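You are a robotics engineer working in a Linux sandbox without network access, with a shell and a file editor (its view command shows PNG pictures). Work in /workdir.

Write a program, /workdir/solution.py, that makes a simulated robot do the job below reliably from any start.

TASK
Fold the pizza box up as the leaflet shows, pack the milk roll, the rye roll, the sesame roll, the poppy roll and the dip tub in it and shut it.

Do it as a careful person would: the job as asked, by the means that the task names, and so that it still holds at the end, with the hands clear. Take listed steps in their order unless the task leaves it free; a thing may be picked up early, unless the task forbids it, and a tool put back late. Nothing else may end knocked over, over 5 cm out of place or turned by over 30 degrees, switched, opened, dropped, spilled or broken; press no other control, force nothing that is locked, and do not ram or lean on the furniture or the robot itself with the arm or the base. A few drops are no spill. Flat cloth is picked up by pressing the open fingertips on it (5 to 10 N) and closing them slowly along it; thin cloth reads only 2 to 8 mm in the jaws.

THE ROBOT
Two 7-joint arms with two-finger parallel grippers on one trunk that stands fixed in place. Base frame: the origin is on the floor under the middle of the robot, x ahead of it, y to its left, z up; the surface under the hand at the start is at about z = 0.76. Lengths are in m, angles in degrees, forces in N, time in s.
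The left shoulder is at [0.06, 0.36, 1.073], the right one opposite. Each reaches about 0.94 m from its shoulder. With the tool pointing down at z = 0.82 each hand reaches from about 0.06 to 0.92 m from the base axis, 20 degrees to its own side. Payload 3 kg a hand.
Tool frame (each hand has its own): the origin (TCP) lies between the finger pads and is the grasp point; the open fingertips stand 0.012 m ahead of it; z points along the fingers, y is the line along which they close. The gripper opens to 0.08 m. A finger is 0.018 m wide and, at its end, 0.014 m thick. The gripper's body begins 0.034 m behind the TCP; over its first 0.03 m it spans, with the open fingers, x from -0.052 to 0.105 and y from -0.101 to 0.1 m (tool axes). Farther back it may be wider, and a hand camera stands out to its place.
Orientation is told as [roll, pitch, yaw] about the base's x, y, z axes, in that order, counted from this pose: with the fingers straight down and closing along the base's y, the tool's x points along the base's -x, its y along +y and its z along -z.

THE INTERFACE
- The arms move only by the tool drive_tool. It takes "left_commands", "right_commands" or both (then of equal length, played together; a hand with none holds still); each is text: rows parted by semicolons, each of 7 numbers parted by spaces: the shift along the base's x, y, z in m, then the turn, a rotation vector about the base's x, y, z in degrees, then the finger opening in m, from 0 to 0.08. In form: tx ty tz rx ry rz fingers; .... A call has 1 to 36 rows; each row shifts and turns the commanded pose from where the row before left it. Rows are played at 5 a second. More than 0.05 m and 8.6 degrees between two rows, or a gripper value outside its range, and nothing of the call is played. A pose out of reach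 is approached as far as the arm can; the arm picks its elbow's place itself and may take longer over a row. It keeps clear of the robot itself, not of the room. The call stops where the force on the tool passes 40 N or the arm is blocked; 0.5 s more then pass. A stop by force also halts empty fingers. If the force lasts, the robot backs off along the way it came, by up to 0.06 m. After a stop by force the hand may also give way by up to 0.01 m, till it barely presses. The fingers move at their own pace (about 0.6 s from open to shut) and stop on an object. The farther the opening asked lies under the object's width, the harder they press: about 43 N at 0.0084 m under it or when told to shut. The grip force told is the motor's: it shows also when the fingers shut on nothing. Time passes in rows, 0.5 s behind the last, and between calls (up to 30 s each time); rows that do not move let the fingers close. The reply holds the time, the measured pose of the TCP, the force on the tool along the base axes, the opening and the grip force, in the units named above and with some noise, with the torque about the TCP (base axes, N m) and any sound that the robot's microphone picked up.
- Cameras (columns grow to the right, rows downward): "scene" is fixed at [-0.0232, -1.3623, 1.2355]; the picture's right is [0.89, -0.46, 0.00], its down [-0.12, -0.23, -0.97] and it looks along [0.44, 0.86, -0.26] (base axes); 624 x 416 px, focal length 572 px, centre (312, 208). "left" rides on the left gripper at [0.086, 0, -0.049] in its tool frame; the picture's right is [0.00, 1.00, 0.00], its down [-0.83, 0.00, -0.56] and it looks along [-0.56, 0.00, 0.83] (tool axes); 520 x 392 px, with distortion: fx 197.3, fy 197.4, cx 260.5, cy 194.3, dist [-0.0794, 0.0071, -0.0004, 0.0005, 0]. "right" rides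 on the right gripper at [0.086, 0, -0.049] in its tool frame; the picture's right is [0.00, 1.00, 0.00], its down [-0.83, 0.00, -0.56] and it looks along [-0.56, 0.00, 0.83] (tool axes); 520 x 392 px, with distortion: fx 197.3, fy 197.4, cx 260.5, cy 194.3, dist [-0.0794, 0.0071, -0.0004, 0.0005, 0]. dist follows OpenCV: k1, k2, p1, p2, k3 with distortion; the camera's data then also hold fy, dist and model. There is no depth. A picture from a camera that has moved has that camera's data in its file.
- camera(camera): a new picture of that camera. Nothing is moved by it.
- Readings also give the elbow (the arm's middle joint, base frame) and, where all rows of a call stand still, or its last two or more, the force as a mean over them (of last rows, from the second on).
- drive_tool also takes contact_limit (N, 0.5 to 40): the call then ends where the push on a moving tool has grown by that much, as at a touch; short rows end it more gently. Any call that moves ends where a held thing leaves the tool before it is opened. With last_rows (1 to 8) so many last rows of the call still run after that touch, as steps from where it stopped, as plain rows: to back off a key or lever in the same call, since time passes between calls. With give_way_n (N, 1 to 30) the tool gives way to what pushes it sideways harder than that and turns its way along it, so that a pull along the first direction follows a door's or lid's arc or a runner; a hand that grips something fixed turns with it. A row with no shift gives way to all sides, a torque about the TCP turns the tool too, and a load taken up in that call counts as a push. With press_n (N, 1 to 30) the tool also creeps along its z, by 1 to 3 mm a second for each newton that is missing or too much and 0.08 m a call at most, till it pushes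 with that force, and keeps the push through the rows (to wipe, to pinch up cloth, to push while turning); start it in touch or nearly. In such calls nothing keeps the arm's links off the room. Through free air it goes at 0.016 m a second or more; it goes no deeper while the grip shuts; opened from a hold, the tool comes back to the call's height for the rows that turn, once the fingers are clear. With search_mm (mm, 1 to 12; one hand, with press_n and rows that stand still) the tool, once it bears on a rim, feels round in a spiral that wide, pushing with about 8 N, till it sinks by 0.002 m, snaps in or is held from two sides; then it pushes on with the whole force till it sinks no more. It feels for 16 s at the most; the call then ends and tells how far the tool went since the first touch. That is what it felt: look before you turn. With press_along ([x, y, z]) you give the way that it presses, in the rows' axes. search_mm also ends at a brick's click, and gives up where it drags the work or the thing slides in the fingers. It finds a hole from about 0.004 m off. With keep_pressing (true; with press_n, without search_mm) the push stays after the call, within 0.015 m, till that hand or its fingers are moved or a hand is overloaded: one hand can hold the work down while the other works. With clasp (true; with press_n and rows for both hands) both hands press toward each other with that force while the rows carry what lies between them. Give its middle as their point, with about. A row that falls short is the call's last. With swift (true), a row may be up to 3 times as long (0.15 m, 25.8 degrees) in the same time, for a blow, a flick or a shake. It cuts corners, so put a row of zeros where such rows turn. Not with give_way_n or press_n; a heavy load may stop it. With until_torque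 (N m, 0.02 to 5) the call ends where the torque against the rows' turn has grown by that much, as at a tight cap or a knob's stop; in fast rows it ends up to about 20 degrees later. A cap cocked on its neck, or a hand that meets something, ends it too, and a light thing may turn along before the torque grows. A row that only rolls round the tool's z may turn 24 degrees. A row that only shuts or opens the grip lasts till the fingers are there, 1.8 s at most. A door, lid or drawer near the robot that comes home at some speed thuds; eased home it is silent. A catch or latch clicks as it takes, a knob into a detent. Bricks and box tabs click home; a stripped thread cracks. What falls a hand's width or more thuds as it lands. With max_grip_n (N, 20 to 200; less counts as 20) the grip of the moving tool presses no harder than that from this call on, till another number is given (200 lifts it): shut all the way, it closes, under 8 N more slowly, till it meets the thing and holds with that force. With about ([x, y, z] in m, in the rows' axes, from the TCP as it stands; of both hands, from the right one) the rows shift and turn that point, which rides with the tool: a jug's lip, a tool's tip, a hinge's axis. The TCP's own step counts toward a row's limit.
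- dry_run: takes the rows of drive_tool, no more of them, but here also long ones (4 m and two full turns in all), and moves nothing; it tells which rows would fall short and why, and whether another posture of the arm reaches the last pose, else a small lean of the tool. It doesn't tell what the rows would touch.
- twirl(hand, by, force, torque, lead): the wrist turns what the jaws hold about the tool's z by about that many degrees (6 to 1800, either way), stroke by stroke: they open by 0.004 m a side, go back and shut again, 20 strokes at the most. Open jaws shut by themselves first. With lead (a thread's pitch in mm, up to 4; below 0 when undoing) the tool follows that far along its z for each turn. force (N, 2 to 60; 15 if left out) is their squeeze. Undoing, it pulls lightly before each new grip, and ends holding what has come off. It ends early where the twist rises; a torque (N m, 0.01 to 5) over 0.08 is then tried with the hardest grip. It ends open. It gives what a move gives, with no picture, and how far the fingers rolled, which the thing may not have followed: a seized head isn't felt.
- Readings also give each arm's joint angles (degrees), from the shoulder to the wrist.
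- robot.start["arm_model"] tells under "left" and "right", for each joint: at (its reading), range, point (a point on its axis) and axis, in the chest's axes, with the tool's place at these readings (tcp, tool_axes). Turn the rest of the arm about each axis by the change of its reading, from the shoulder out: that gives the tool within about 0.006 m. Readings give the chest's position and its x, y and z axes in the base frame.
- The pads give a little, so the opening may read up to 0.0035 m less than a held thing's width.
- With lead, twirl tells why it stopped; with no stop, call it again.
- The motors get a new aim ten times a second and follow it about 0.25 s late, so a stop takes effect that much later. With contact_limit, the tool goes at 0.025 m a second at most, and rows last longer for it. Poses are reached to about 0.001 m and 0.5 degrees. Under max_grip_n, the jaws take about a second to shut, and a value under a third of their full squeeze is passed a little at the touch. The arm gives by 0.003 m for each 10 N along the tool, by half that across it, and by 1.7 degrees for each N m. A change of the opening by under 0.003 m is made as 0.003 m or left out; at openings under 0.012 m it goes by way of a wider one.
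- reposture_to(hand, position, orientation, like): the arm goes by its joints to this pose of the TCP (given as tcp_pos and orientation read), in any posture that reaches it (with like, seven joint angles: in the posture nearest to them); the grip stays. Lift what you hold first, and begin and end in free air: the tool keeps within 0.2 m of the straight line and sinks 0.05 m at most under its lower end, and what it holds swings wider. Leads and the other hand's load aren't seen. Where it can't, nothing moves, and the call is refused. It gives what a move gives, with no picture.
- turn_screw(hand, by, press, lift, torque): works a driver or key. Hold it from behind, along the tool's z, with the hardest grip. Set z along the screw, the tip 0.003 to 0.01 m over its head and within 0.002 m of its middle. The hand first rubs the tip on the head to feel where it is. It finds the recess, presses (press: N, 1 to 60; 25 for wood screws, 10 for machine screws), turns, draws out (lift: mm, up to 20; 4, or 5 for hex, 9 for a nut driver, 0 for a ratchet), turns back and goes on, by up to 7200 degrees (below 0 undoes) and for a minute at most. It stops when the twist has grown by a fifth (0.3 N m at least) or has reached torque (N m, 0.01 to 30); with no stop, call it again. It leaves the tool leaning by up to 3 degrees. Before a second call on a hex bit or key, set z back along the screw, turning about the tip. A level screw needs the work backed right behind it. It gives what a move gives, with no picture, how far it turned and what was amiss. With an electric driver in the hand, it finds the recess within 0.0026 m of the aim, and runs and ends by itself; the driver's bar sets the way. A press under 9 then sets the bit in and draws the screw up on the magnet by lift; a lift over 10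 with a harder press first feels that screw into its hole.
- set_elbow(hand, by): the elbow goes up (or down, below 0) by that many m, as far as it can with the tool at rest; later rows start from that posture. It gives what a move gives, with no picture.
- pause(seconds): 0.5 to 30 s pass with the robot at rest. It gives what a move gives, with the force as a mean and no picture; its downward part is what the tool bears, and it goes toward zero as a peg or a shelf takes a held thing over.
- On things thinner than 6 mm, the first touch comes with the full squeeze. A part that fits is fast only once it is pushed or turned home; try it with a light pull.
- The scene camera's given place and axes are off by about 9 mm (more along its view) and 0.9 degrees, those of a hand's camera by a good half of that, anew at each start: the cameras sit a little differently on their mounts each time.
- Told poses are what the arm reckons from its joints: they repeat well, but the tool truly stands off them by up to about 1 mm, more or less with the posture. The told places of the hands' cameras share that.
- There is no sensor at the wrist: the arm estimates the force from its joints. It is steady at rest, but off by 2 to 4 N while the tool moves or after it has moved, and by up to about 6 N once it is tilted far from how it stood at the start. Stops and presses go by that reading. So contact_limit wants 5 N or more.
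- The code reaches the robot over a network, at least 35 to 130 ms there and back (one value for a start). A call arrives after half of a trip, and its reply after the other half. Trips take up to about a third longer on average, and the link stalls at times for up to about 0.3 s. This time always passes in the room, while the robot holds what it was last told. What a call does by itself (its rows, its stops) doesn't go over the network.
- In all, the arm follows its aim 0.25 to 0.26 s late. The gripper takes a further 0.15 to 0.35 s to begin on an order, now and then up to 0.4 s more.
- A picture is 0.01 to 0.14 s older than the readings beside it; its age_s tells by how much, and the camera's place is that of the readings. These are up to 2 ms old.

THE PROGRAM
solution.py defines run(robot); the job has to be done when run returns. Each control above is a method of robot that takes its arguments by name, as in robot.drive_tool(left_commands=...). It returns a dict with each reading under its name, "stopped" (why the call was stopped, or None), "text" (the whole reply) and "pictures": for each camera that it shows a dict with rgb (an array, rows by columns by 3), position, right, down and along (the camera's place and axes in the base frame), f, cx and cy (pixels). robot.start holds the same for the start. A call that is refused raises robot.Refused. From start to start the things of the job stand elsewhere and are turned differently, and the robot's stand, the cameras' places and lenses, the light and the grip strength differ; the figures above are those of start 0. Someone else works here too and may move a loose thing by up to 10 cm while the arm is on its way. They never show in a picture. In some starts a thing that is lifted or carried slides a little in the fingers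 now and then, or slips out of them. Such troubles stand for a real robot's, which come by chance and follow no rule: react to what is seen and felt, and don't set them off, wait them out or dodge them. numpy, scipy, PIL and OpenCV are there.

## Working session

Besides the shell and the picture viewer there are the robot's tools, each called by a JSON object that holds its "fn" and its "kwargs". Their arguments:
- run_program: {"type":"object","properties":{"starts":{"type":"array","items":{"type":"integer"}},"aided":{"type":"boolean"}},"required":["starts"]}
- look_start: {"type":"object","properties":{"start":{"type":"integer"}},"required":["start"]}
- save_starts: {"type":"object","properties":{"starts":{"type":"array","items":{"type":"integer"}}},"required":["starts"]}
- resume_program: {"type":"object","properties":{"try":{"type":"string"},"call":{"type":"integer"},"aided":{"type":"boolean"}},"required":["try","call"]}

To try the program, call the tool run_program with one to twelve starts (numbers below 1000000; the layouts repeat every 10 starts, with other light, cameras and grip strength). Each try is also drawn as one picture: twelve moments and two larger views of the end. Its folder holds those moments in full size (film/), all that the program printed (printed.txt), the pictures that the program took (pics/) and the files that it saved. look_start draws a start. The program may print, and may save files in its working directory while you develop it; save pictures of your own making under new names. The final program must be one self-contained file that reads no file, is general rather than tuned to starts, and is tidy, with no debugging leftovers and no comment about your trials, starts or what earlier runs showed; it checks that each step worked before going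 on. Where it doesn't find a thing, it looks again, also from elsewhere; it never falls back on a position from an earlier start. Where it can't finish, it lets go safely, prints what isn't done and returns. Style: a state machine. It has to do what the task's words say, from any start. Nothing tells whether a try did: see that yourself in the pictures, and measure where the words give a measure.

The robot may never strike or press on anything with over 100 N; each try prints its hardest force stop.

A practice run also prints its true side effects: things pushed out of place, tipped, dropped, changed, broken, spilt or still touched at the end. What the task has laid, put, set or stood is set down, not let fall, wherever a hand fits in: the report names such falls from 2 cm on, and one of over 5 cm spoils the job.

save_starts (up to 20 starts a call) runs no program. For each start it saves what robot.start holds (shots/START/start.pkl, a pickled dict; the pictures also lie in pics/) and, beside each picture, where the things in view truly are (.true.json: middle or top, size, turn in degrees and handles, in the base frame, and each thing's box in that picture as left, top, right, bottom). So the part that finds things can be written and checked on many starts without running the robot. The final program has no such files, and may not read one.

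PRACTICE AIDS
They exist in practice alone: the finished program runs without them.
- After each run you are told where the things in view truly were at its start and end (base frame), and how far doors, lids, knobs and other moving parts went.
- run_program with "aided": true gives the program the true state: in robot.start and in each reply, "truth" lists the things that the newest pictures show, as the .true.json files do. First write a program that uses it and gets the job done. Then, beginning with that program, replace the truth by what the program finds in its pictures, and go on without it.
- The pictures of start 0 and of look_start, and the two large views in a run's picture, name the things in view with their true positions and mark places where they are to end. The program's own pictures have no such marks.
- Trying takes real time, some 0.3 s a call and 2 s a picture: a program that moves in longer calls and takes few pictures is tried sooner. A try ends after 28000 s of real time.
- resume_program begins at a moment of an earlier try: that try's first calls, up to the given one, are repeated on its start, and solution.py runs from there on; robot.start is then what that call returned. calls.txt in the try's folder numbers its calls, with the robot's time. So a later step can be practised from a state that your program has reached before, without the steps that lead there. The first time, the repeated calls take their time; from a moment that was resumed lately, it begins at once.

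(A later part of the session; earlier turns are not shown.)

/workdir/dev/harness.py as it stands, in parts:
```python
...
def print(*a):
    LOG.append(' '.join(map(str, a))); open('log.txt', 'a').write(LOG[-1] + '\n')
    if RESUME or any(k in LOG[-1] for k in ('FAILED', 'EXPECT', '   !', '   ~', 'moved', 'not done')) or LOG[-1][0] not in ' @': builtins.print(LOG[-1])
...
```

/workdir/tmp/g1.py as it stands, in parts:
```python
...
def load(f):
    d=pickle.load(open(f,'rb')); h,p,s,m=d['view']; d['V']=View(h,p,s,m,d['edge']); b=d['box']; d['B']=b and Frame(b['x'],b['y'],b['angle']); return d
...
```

```bash
cd /workdir && sed -n 1300,1669p solution.py
```

```text
        arms = self.arms
        self.grip_side(RIGHT)
        self.carry(RIGHT, self.lid_place(min(self.edge + 0.24, 0.65)))
        self.look(LEFT)
        self.creases, start = ['back wall'], self.bend('back wall')

        def at(back, *grip):
            return self.wing_grip(NEAR, back, *grip)

        arms.repose(LEFT, at(start, 25, 0.045, 0.04).raised(0.17), AT_FLAT_WING)
        arms.go(LEFT, at(start, 25, 0.045, 0.04).raised(-0.008))
        arms.go(LEFT, at(start, 25, 0.045).raised(-0.008), step=0.01)
        arms.pinch(LEFT, at(start, 25))
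        arms.go(LEFT, *[at(back, 18) for back in np.linspace(start, 92, 20)])
        arms.check_grip(LEFT)
        arms.go(LEFT, *[at(back, 8) for back in np.linspace(92, LID_REST, 10)])
        arms.let_go(LEFT, 0.04, 0.07)
        self.bends['back wall'] = LID_REST
        return self.flap

    def flap(self):
        """Creases the lid's flap, but only so far that its spring will hold the lid shut."""
        arms, back, start = self.arms, self.bend('back wall'), self.bend('flap')
        box = self.lid_place(0.67, -105)

        def at(angle, width=0.0, out=0.0):
            flap = fold({'back wall': back, 'flap': angle})['flap']
            return pinch(box, flap.at(0.036, 0.064), cos(65) * flap.u + sin(65) * flap.v,
                         sin(65) * flap.u - cos(65) * flap.v, width, out)

        if RIGHT not in arms.grips:
            self.grip_side(RIGHT)
            arms.repose(LEFT, at(start, 0.07, 0.11).raised(0.1), AT_FLAT_WING)
        arms.go(LEFT, at(start, 0.07, 0.11))
        self.carry(RIGHT, box)
        arms.go(LEFT, at(start, 0.07), step=0.02)
        arms.pinch(LEFT)
        arms.go(LEFT, *[at(angle) for angle in np.linspace(start, 100, 15)])
        arms.check_grip(LEFT)
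        arms.go(LEFT, *[at(angle) for angle in np.linspace(100, 50, 8)])
        arms.let_go(LEFT, 0.03, 0.11)
        self.bends['flap'] = 50
        return self.wings

    def lid_between_hands(self):
        """Lays the box so that both hands can get at the wings."""
        arms = self.arms
        self.grip_side(RIGHT)
        self.carry(RIGHT, self.lid_place(max(0.6, self.edge + 0.115)))
        arms.let_go(RIGHT, 0.03, 0.1)
        arms.go(RIGHT, arms.aim[RIGHT].moved(vec(0, -0.15, 0.08)))

    def wings(self):
        """Pinches both wings and turns them up, one after the other, so that the hands pass each other."""
        arms, back = self.arms, self.bend('back wall')
        starts = {hand: min(self.bend(('wing', side)), 60) for hand, side in SIDE_OF.items()}
        far_off = [RIGHT] if RIGHT in arms.grips else HANDS
        self.lid_between_hands()

        def at(hand, angle, *grip):
            return self.wing_grip(SIDE_OF[hand], back, angle, *grip)

        for hand in far_off:
            arms.repose(hand, at(hand, starts[hand], 0.07, 0.07).raised(0.08), AT_WING[hand])
        arms.move([{hand: at(hand, starts[hand], 0.07, 0.06) for hand in HANDS}])
        arms.move([{hand: at(hand, starts[hand], 0.07) for hand in HANDS}], step=0.02)
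        for hand in HANDS:
            arms.pinch(hand)
        for hand in HANDS:
            arms.go(hand, *[at(hand, angle) for angle in np.linspace(starts[hand], 102, 16)])
            arms.check_grip(hand)
            arms.go(hand, *[at(hand, angle) for angle in np.linspace(102, WING_REST, 9)])
        self.bends.update(dict.fromkeys(WINGS, WING_REST))
        return self.square_wings

    def squeeze_wing(self, hand):
        """Presses a wing flat onto the lid like pliers, so that it springs back to about square."""
        arms, panels, wide = self.arms, fold({'back wall': self.bend('back wall')}), 0.036
        wing = panels['wing', SIDE_OF[hand]]

        def at(slope, out, up, width=wide, on=0.014):
            """The point `on` behind the upper fingertip lies `out` from and `up` over the wing's hinge."""
            back, across = cos(slope) * wing.u + sin(slope) * wing.n, cos(slope) * wing.n - sin(slope) * wing.u
            tips = wing.at(out, SIDE_OF[hand] * WING_AT, up) - across * (width / 2 + on)
            return pinch(self.box, tips, back, panels['lid'].u, width, TIP)

        def edge(angle, gap=0.0):
            return at(70, 0.045 * cos(angle) + CARD / 2 + gap, 0.045 * sin(angle) - np.interp(angle, (50, 90), (0.016, 0.012)))

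        def face(angle, slope):
            return at(slope, 0.034 * cos(angle) + CARD / 2, 0.034 * sin(angle))

        def jaws(out, width, middle=0.01):
            return at(0, out, middle + width / 2, width, 0.0)

        clear = at(70, 0.08, 0.12, on=0.0)
        arms.go(hand, clear)
        arms.repose(hand, clear, AT_WING[hand])
        arms.go(hand, at(70, 0.06, 0.06), edge(WING_REST, 0.012), *[edge(angle) for angle in np.linspace(WING_REST, 90, 7)],
                face(96, 70), *[face(102, slope) for slope in np.linspace(70, 0, 11)])
        arms.go(hand, jaws(-0.011, wide, 0.006), jaws(-0.016, wide), *[jaws(-0.016, 0.024)] * 3,
                *[jaws(out, 0.024) for out in (-0.022, -0.028, -0.034, -0.04)], *[jaws(-0.04, 0.0)] * 4)
        squeezed = arms.read(hand, 'gripper_width')
        arms.go(hand, *[jaws(-0.04, 0.07)] * 3, *[jaws(-0.04, 0.07, 0.026)] * 2, jaws(0.025, 0.07, 0.026),
                at(30, 0.06, 0.07, 0.07, 0.0), step=0.02)
        if not 0.004 < squeezed < 0.012:
            raise Failed('a wing has slipped past the fingers')

    def square_wings(self):
        """Each hand in turn squeezes its wing, while the other holds the lid, and then sets it upright."""
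        arms = self.arms

        def at(hand, angle, *grip):
            return self.wing_grip(SIDE_OF[hand], self.bend('back wall'), angle, *grip)

        def take(hand, angle):
            arms.go(hand, at(hand, angle, 0.07, 0.045), at(hand, angle, 0.07), step=0.02)
            arms.pinch(hand)

        def leave(hand):
            arms.let_go(hand, 0.03, 0.05)
            arms.go(hand, arms.aim[hand].moved(self.box.way(0.08 * SIDE_OF[hand], 0, 0.02)))

        leave(LEFT)
        self.squeeze_wing(LEFT)
        leave(RIGHT)
        take(LEFT, 83)
        self.squeeze_wing(RIGHT)
        arms.go(LEFT, *[at(LEFT, angle) for angle in (87, 92, 92)])
        leave(LEFT)
        take(RIGHT, 92)
        leave(RIGHT)
        self.bends.update(dict.fromkeys(WINGS, 92))
        return self.turn_back

    def packing_place(self, room):
        """Beside the goods, and as far onto the table as lets the left hand reach into the box."""
        y, (shoulder_x, shoulder_y) = min(-0.105, self.goods_y - room), SHOULDERS[LEFT]
        farthest = shoulder_x + np.sqrt(max(0.0, PACK_REACH ** 2 - (shoulder_y - y) ** 2))
        return Frame(max(0.5, np.clip(farthest, self.edge + 0.075, self.edge + 0.11)), y, 0)

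    def turn_back(self):
        """Turns the box's front to the goods, with the lid over the table again, and checks the lid's creases."""
        arms = self.arms
        if self.box.angle < -98:
            self.lid_between_hands()
        self.look(*HANDS)
        self.grip_side(LEFT)
        for room in (0.19, 0.172):
            self.carry(LEFT, self.packing_place(room))
        arms.let_go(LEFT, 0.03, 0.08)
        self.creases = ['back wall', 'flap'] + WINGS
        self.look(*HANDS)
        wings = min(self.bend(name) for name in WINGS)
        for state, angle, least in ((self.back_wall, self.bend('back wall'), 12), (self.flap, self.bend('flap'), 25),
                                    (self.wings, wings, 84)):
            if angle < least:
                return state
        self.folded = True
        return self.find_good

    # ------------------------------------------------------------ packing

    def jaws(self):
        return JAWS_IN_BOX if self.goods[self.good].floor == CARD else JAWS

    def gap(self, points):
        """How far these points stay from the other goods."""
        others = [good.origin for name, good in self.goods.items() if name != self.good]
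        return min((np.linalg.norm(points - other, axis=-1).min() - GOOD_RADIUS for other in others), default=np.inf)

    def room(self, hand, width):
        """How far the fingers, this far open and down at a place, stay from the walls and from the other goods."""
        def fingers(*depths):
            return hand.world([(x, side * (width / 2 + y), 0) for x in (-0.009, 0.009) for side in (-1, 1) for y in depths])

        x, y, _ = self.box.local(fingers(0, 0.0264)).T
        beyond = np.max([abs(x) - 0.09, y - 0.086, -y - 0.0915], 0)
        return min(-beyond.max() if hand.floor == CARD else beyond.min() - 0.012, self.gap(fingers(0, 0.009, 0.018)))

    def spot(self):
        """The good's place in the box: the first free one of the pinwheel, or else the nearest to it that has room."""
        grid = product(np.linspace(-0.055, 0.055, 23), np.linspace(-0.061, 0.054, 24), range(-60, 91, 30))
        spares = sorted(grid, key=lambda spot: np.linalg.norm((vec(*spot) - SPOTS) * (1, 1, 1e-4), axis=1).min())
        for x, y, yaw in (*SPOTS, *spares):
            place = Good(*self.box.world((x, y, 0))[:2], self.box.angle + yaw, CARD)
            if self.gap(place.origin) > GOOD_RADIUS and self.room(place, GRIPS[0]) > 0:
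                return place
        raise Failed(f'the box has no room for the {self.good}')

    def sight(self, pose, reach):
        """Looks from a pose, notes the goods within a reach of it, and tells whether the next good is among them."""
        view = self.view_from(LEFT, pose)
        low, high = (np.clip(pose.p[:2] + way * reach, (self.edge, -1), (self.edge + GOODS_DEPTH, 1)) for way in (-1, 1))
        found = Sorter(view).goods(low, high, self.box if self.folded else None, self.goods)
        self.goods.update({name: good for name, good in found.items() if name not in self.packed})
        return self.good in found

    def sight_box(self):
        return self.sight(self.box.pose((0, -0.025, 0.125), -90, width=self.arms.aim[LEFT].width), 0.13)

    def may_stay(self):
        """Whether the good lies in the box, where it was set down or where the fingers have no room to take it again."""
        good = self.goods[self.good]
        as_set = np.linalg.norm(good.origin - self.set_at) < 0.009
        return good.floor == CARD and (as_set or self.room(self.best_grasp(), self.jaws()) < 0)

    def find_good(self):
        """Chooses the next good. If its place is not known, looks for it in the box and over the table."""
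        self.good = next((name for name in GOODS if name not in self.packed), None)
        if self.good is None:
            return self.raise_lid
        self.arms.go(LEFT, self.arms.above(LEFT, 0.12))
        posts = [BASE.pose((self.edge + x, self.goods_y + y, 0.2), 0, width=JAWS)
                 for x, y in ((0.14, 0.05), (0.25, 0.0), (0.2, 0.2), (0.1, -0.05), (0.27, -0.15))]
        if self.good in self.goods or self.sight_box() or any(self.sight(post, 0.22) for post in posts):
            return self.grasp
        raise Failed(f'the {self.good} is not seen')

    def best_grasp(self):
        """The hand's place on the good, at the yaw that meets two flat sides and leaves most room."""
        good = self.goods[self.good]
        yaws = np.arange(-180, 46, 15) if self.good == TUB else good.angle % 90 + np.arange(-270, 1, 90)

        def merit(hand):
            body = hand.world([(0.055, 0, 0), (-0.11, 0, 0)] + [(x, y, 0) for x in (-0.025, 0.025) for y in (-0.1, 0.1)])
            room = min(0.012, self.room(hand, self.jaws()), self.edge + GOODS_DEPTH - body[:, 0].max())
            return room - 2e-5 * abs(hand.angle + 45)

        return max((Good(good.x, good.y, yaw, good.floor) for yaw in yaws if -200 < yaw < 70), key=merit)

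    def grasp(self):
        """Comes down over the good in stages, looking again at each, and shuts the fingers till they feel it."""
        arms, yaw = self.arms, 0.0

        def over(height):
            return BASE.pose((*self.goods[self.good].origin[:2], height), yaw, width=self.jaws())

        if not (self.sight_box() if self.goods[self.good].floor == CARD else self.sight(over(0.12), 0.13)):
            del self.goods[self.good]
            return self.find_good
        if self.may_stay():
            self.packed.append(self.good)
            return self.find_good
        before, yaw = self.goods[self.good], self.best_grasp().angle
        arms.go(LEFT, over(0.075))
        seen = before.floor == CARD or any(self.sight(over(height), 0.13) for height in (0.05, 0.09, 0.12))
        if not seen or np.linalg.norm(self.goods[self.good].origin - before.origin) > 0.006:
            arms.go(LEFT, arms.above(LEFT, 0.075))
            return self.grasp
        arms.go(LEFT, over(arms.aim[LEFT].p[2] - TABLE_Z - TIP), over(self.goods[self.good].floor + GRIP_HEIGHT), step=0.012)
        for width in GRIPS:
            arms.wait(LEFT, width)
            if arms.squeeze(LEFT) > FELT:
                self.in_hand = True
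                return self.stow
            arms.wait(LEFT, self.jaws())
        raise Failed(f'the fingers do not feel the {self.good}')

    def is_lost(self, seen_lying):
        """The good counts as lost only if it is seen lying somewhere and is no longer felt."""
        self.in_hand = not (seen_lying and self.arms.squeeze(LEFT) < FELT)
        return not self.in_hand

    def set_down(self, place):
        """Carries the good just over the walls and sets it down. If it has slipped into the box, the fingers stay up."""
        arms, width, slips = self.arms, self.arms.aim[LEFT].width, self.arms.slips
        yaw, low = wrap(2 * place.angle, -120) / 2, place.floor + GRIP_HEIGHT + 0.002

        def at(height, opening=width):
            return BASE.pose((place.x, place.y, height), yaw, width=opening)

        arms.go(LEFT, arms.above(LEFT, 0.08), at(0.08), step=0.025)
        if arms.slips > slips:
            self.goods[self.good] = place
            if self.is_lost(self.sight_box()):
                return
            arms.go(LEFT, at(0.08), step=0.025)
        arms.go(LEFT, at(low), step=0.012)
        self.goods[self.good], self.set_at, self.in_hand = place, place.origin, False
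        arms.go(LEFT, *[at(low, JAWS_IN_BOX)] * 3, at(0.075, JAWS_IN_BOX), step=0.015)

    def stow(self):
        """Lifts the good and, unless it has stayed behind, sets it down at its spot. The next look tells whether it lies there."""
        self.arms.go(LEFT, self.arms.above(LEFT, 0.08), step=0.015)
        if not self.is_lost(self.sight(self.arms.aim[LEFT], 0.012)):
            self.set_down(self.spot())
        return self.grasp

    # ------------------------------------------------------------ shutting

    def at_front(self, y, z, width=0.0, lean=35):
        """The left fingers, slanting down onto a point before the box."""
        return self.box.pose((0, y, z), -90, lean_y=lean, width=width, on=(-0.009, 0, 0))

    def astride(self, angle, gap=0.0):
        """The right hand with one finger on the lid and the other behind the back wall."""
        y = -0.0985 - gap + ASTRIDE * cos(40)
        z = WALL + 0.0006 + (CARD / 2 + (y + HALF_Y) * cos(angle)) / sin(angle)
        return self.box.pose((0, y, z), 0, lean_y=-40, width=ASTRIDE, on=(0, ASTRIDE / 2, 0))

    def raise_lid(self):
        """The right hand pushes the back wall upright and the lid over, while the left one keeps the box from sliding."""
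        arms = self.arms
        self.creases = ['back wall', 'lid']
        self.look(*HANDS)
        box, start, sprung = self.box, self.bend('back wall'), self.bend('lid')

        def push(back, angle, u, lean=45, yaw=90):
            lid = fold({'back wall': back, 'lid': angle})['lid']
            tips = lid.at(u) - BASE.pose(lid.origin, yaw, lean_y=-lean).axes[:, 1] * (ASTRIDE / 2 + 0.007)
            return against(box, lid, tips, yaw, lean_y=-lean, width=ASTRIDE)

        if sprung < 25:
            path = [push(back, 0, 0.172) for back in np.linspace(start, 88, 14)] + [push(88, 0, u) for u in np.linspace(0.16, 0.06, 8)]
            legs, end = np.linspace((0, 0.058, 45), (46, 0.058, 40), 12), 50
        else:
            path = [push(back, sprung, 0.012) for back in np.linspace(start, 90, 14)]
            legs, end = np.linspace((sprung, 0.012, 45), (54, 0.056, 30), 12), 63
        path += [push(90.5, *leg) for leg in legs] + [push(90.5, *legs[-1], yaw) for yaw in np.linspace(90, 0, 13)]
        behind = path[0].moved(box.way(0, -0.06, -0.01))
        arms.repose(RIGHT, box.pose((0, box.local(behind.p)[1], 0.22), 90))
        arms.move([{LEFT: self.at_front(0.13, 0.14, 0.07), RIGHT: behind.moved(box.way(0, -0.01, 0.06))},
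                   {LEFT: self.at_front(0.11, 0.048, 0.07), RIGHT: behind}])
        arms.move([{LEFT: self.at_front(0.098, 0.048, 0.07), RIGHT: behind.toward(path[0], 0.8)}], step=0.01)
        arms.go(RIGHT, *path, self.astride(end, 0.006))
        arms.go(LEFT, self.at_front(0.15, 0.06, 0.07))
        self.bends.update({'back wall': 90, 'lid': end})
        return self.tuck_flap

    def tuck_flap(self):
        """The left fingers' side pushes the flap's edge in; the right hand lowers the lid till the edge slips behind the wall."""
        arms = self.arms
        _, y, z = fold({**self.bends, 'lid': AJAR})['flap'].at(0.0455)
        arms.go(LEFT, self.at_front(0.16, 0.14, lean=0))
        arms.go(RIGHT, self.astride(AJAR), step=0.002)
        arms.go(LEFT, self.at_front(y + 0.02, z - 0.01, lean=0))
        arms.go(LEFT, self.at_front(y + 0.0065, z - 0.014, lean=0), self.at_front(0.0835, 0.0595, lean=0), step=0.005)
        arms.go(RIGHT, self.astride(88), step=0.001)
        # A short slide along the edge frees it, should it stick to the fingers.
        arms.go(LEFT, arms.aim[LEFT].moved(self.box.way(0.008, 0, 0)), step=0.002)
        arms.go(LEFT, self.at_front(0.096, 0.062, lean=0), self.at_front(0.096, 0.1, lean=0), step=0.01)
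        self.bends.update({'lid': 86, 'flap': 40})
        view = self.view_from(LEFT, self.box.pose((0, 0.03, 0.14), -90))
        before_wall = self.box.world([(x, 0.116, 0.06) for x in np.linspace(-0.05, 0.05, 11)])
        flap_is_outside = np.median(tints(view.sample(view.rgb, view.project(before_wall)[None]))[..., 0]) > 0.3
        return self.tuck_flap if flap_is_outside else self.press_lid

    def press_lid(self):
        """Presses the lid down flush, takes both hands away and looks whether it stays shut."""
        arms = self.arms

        def on_top(height):
            return self.box.pose((0, 0.06, height), -90, lean_y=10)

        arms.go(LEFT, on_top(0.115))
        arms.go(LEFT, on_top(0.056), on_top(0.056), step=0.005)
        arms.go(LEFT, on_top(0.1), step=0.01)
        arms.go(RIGHT, arms.aim[RIGHT].moved(self.box.way(0, -0.03, 0.04)))
        self.bends.update({'back wall': 88, 'lid': 92, 'flap': 88})
        self.look(*HANDS)
        if self.bend('back wall') + self.bend('lid') < 174:
            self.bends['flap'] = 35
            raise Failed('the lid stands open')
        return None


def run(robot):
    job = Job(robot)
    job.work(job.survey)
```

View /workdir/tmp/v.png

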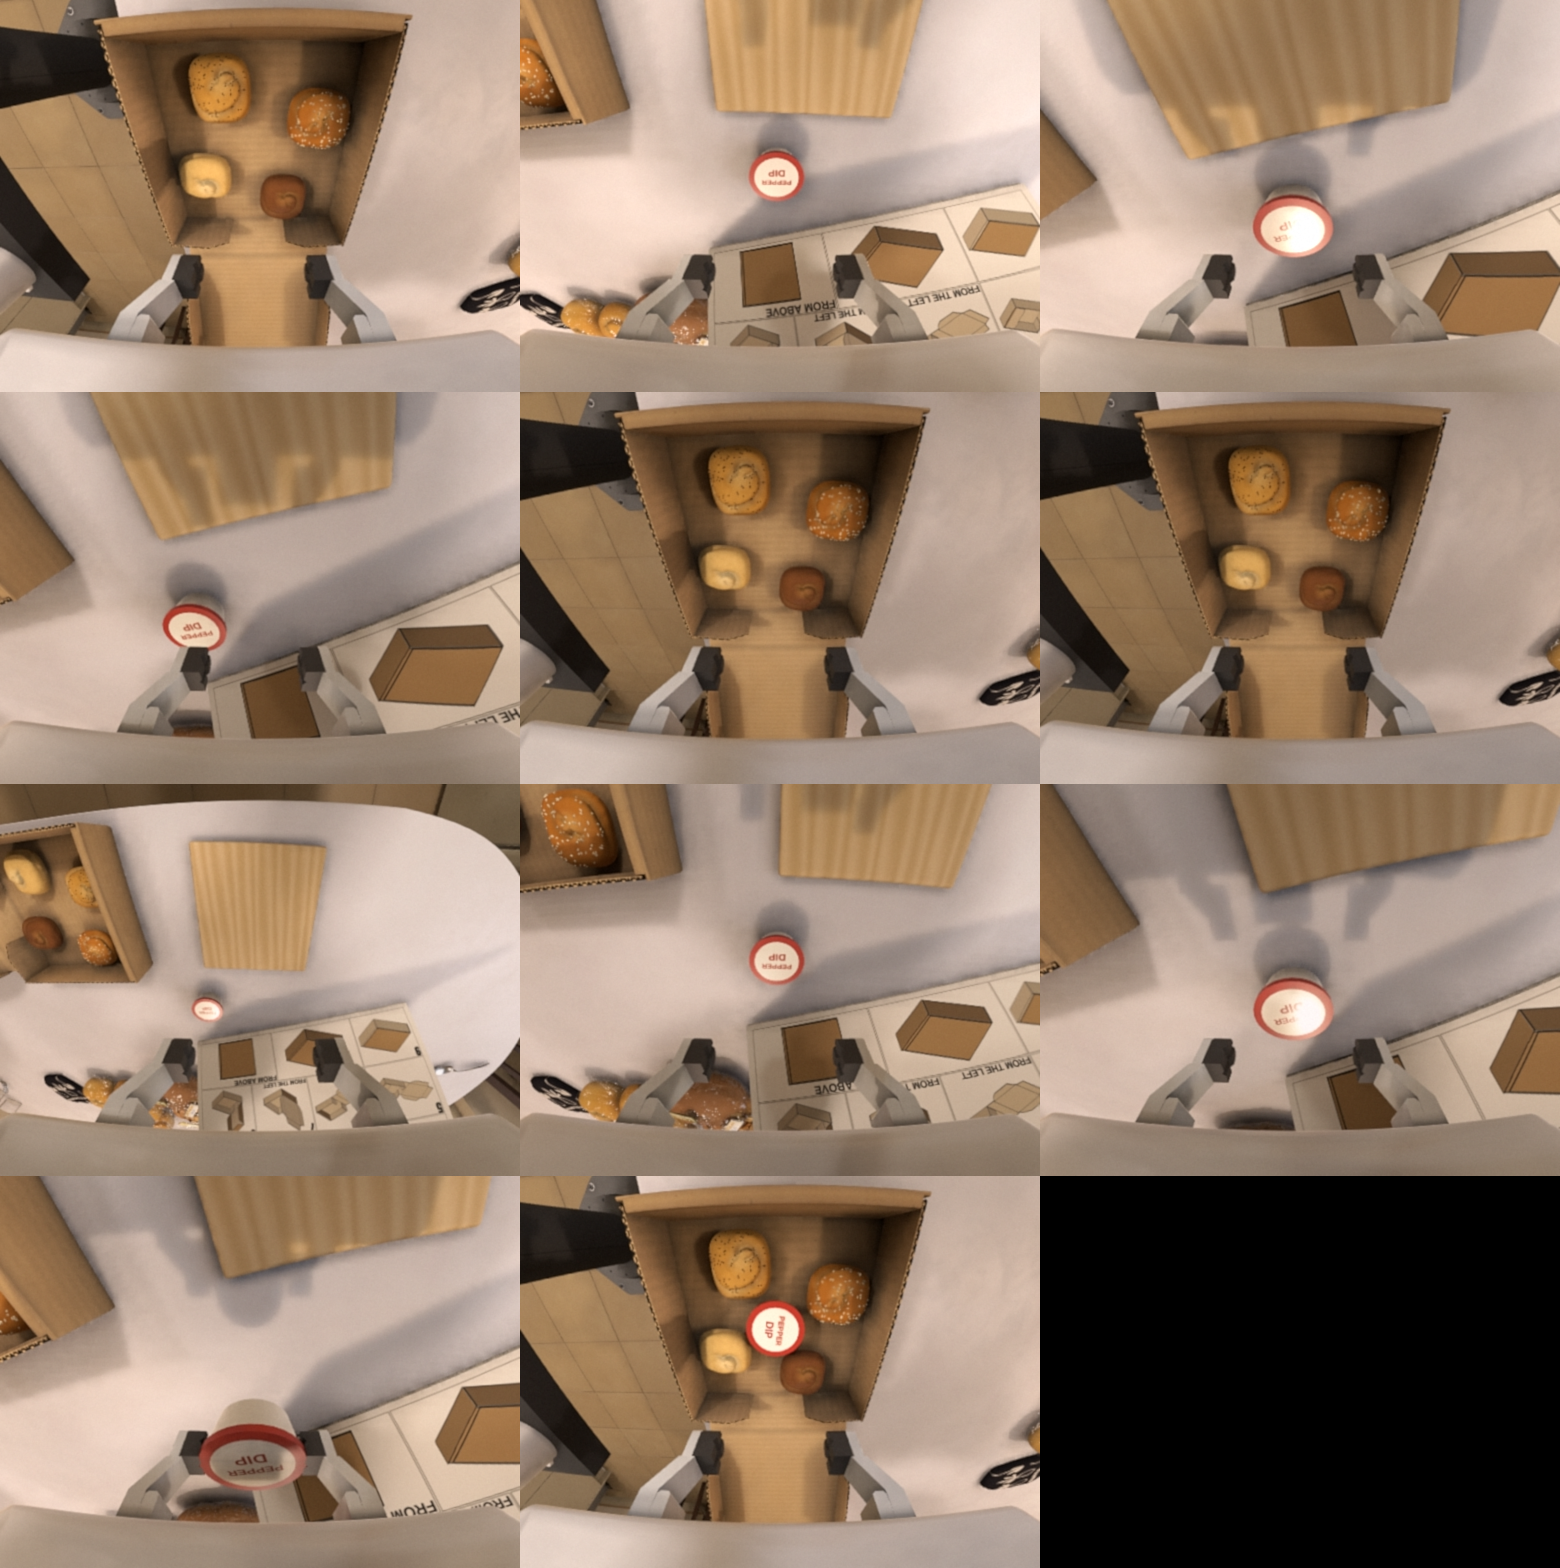

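```bash
cd /workdir && sed -n 424,476p runs/150_start6009/calls.txt | tr '\n' ';'; echo; python - <<'E'
import json
for n in (486,489,499,504,509,511,514,525):
    d=json.load(open(f'runs/150_start6009/pics/{n}_left.json')); print(n,[round(v,4) for v in d['position']],[round(v,2) for v in d['right']])
E
ls runs/150_start6009/film
```

```text
424 789.8 s drive_tool;425 789.8 s camera;426 792.4 s drive_tool;427 794.2 s drive_tool;428 796.8 s drive_tool;429 798.1 s drive_tool;430 798.2 s camera;431 799.1 s drive_tool;432 802.2 s drive_tool;433 802.3 s camera;434 803.3 s drive_tool;435 804.3 s drive_tool;436 804.4 s camera;437 806.0 s drive_tool;438 807.8 s drive_tool;439 808.8 s pause;440 809.9 s pause;441 810.9 s pause;442 812.0 s pause;443 813.1 s pause;444 814.8 s drive_tool;445 815.7 s drive_tool;446 815.8 s camera;447 819.0 s drive_tool;448 820.8 s drive_tool;449 823.1 s drive_tool;450 825.7 s drive_tool;451 825.8 s camera;452 826.7 s drive_tool;453 827.6 s drive_tool;454 827.7 s camera;455 831.0 s drive_tool;456 831.0 s camera;457 833.1 s drive_tool;458 833.2 s camera;459 834.2 s drive_tool;460 835.2 s drive_tool;461 835.3 s camera;462 836.9 s drive_tool;463 838.9 s drive_tool;464 839.9 s pause;465 841.0 s pause;466 842.0 s pause;467 843.1 s pause;468 844.2 s pause;469 845.7 s drive_tool;470 846.7 s drive_tool;471 846.8 s camera;472 849.6 s drive_tool;473 851.4 s drive_tool;474 853.9 s drive_tool;475 856.6 s drive_tool;476 856.7 s camera;
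486 [0.6812, 0.132, 0.941] [0.0, 1.0, -0.0]
489 [0.6844, 0.1549, 0.871] [0.26, 0.97, 0.0]
499 [0.6849, 0.155, 0.8898] [0.26, 0.97, -0.0]
504 [0.6124, -0.0426, 0.9474] [1.0, 0.0, -0.0]
509 [0.5558, 0.1631, 1.0215] [-0.0, 1.0, -0.0]
511 [0.6962, 0.0759, 0.9415] [0.0, 1.0, -0.0]
514 [0.6998, 0.0991, 0.8716] [0.26, 0.97, -0.0]
525 [0.7006, 0.0994, 0.8892] [0.26, 0.97, -0.0]
00_0s.png
01_41s.png
02_77s.png
03_115s.png
04_165s.png
05_230s.png
06_289s.png
07_399s.png
08_550s.png
09_680s.png
10_794s.png
11_911s.png
```

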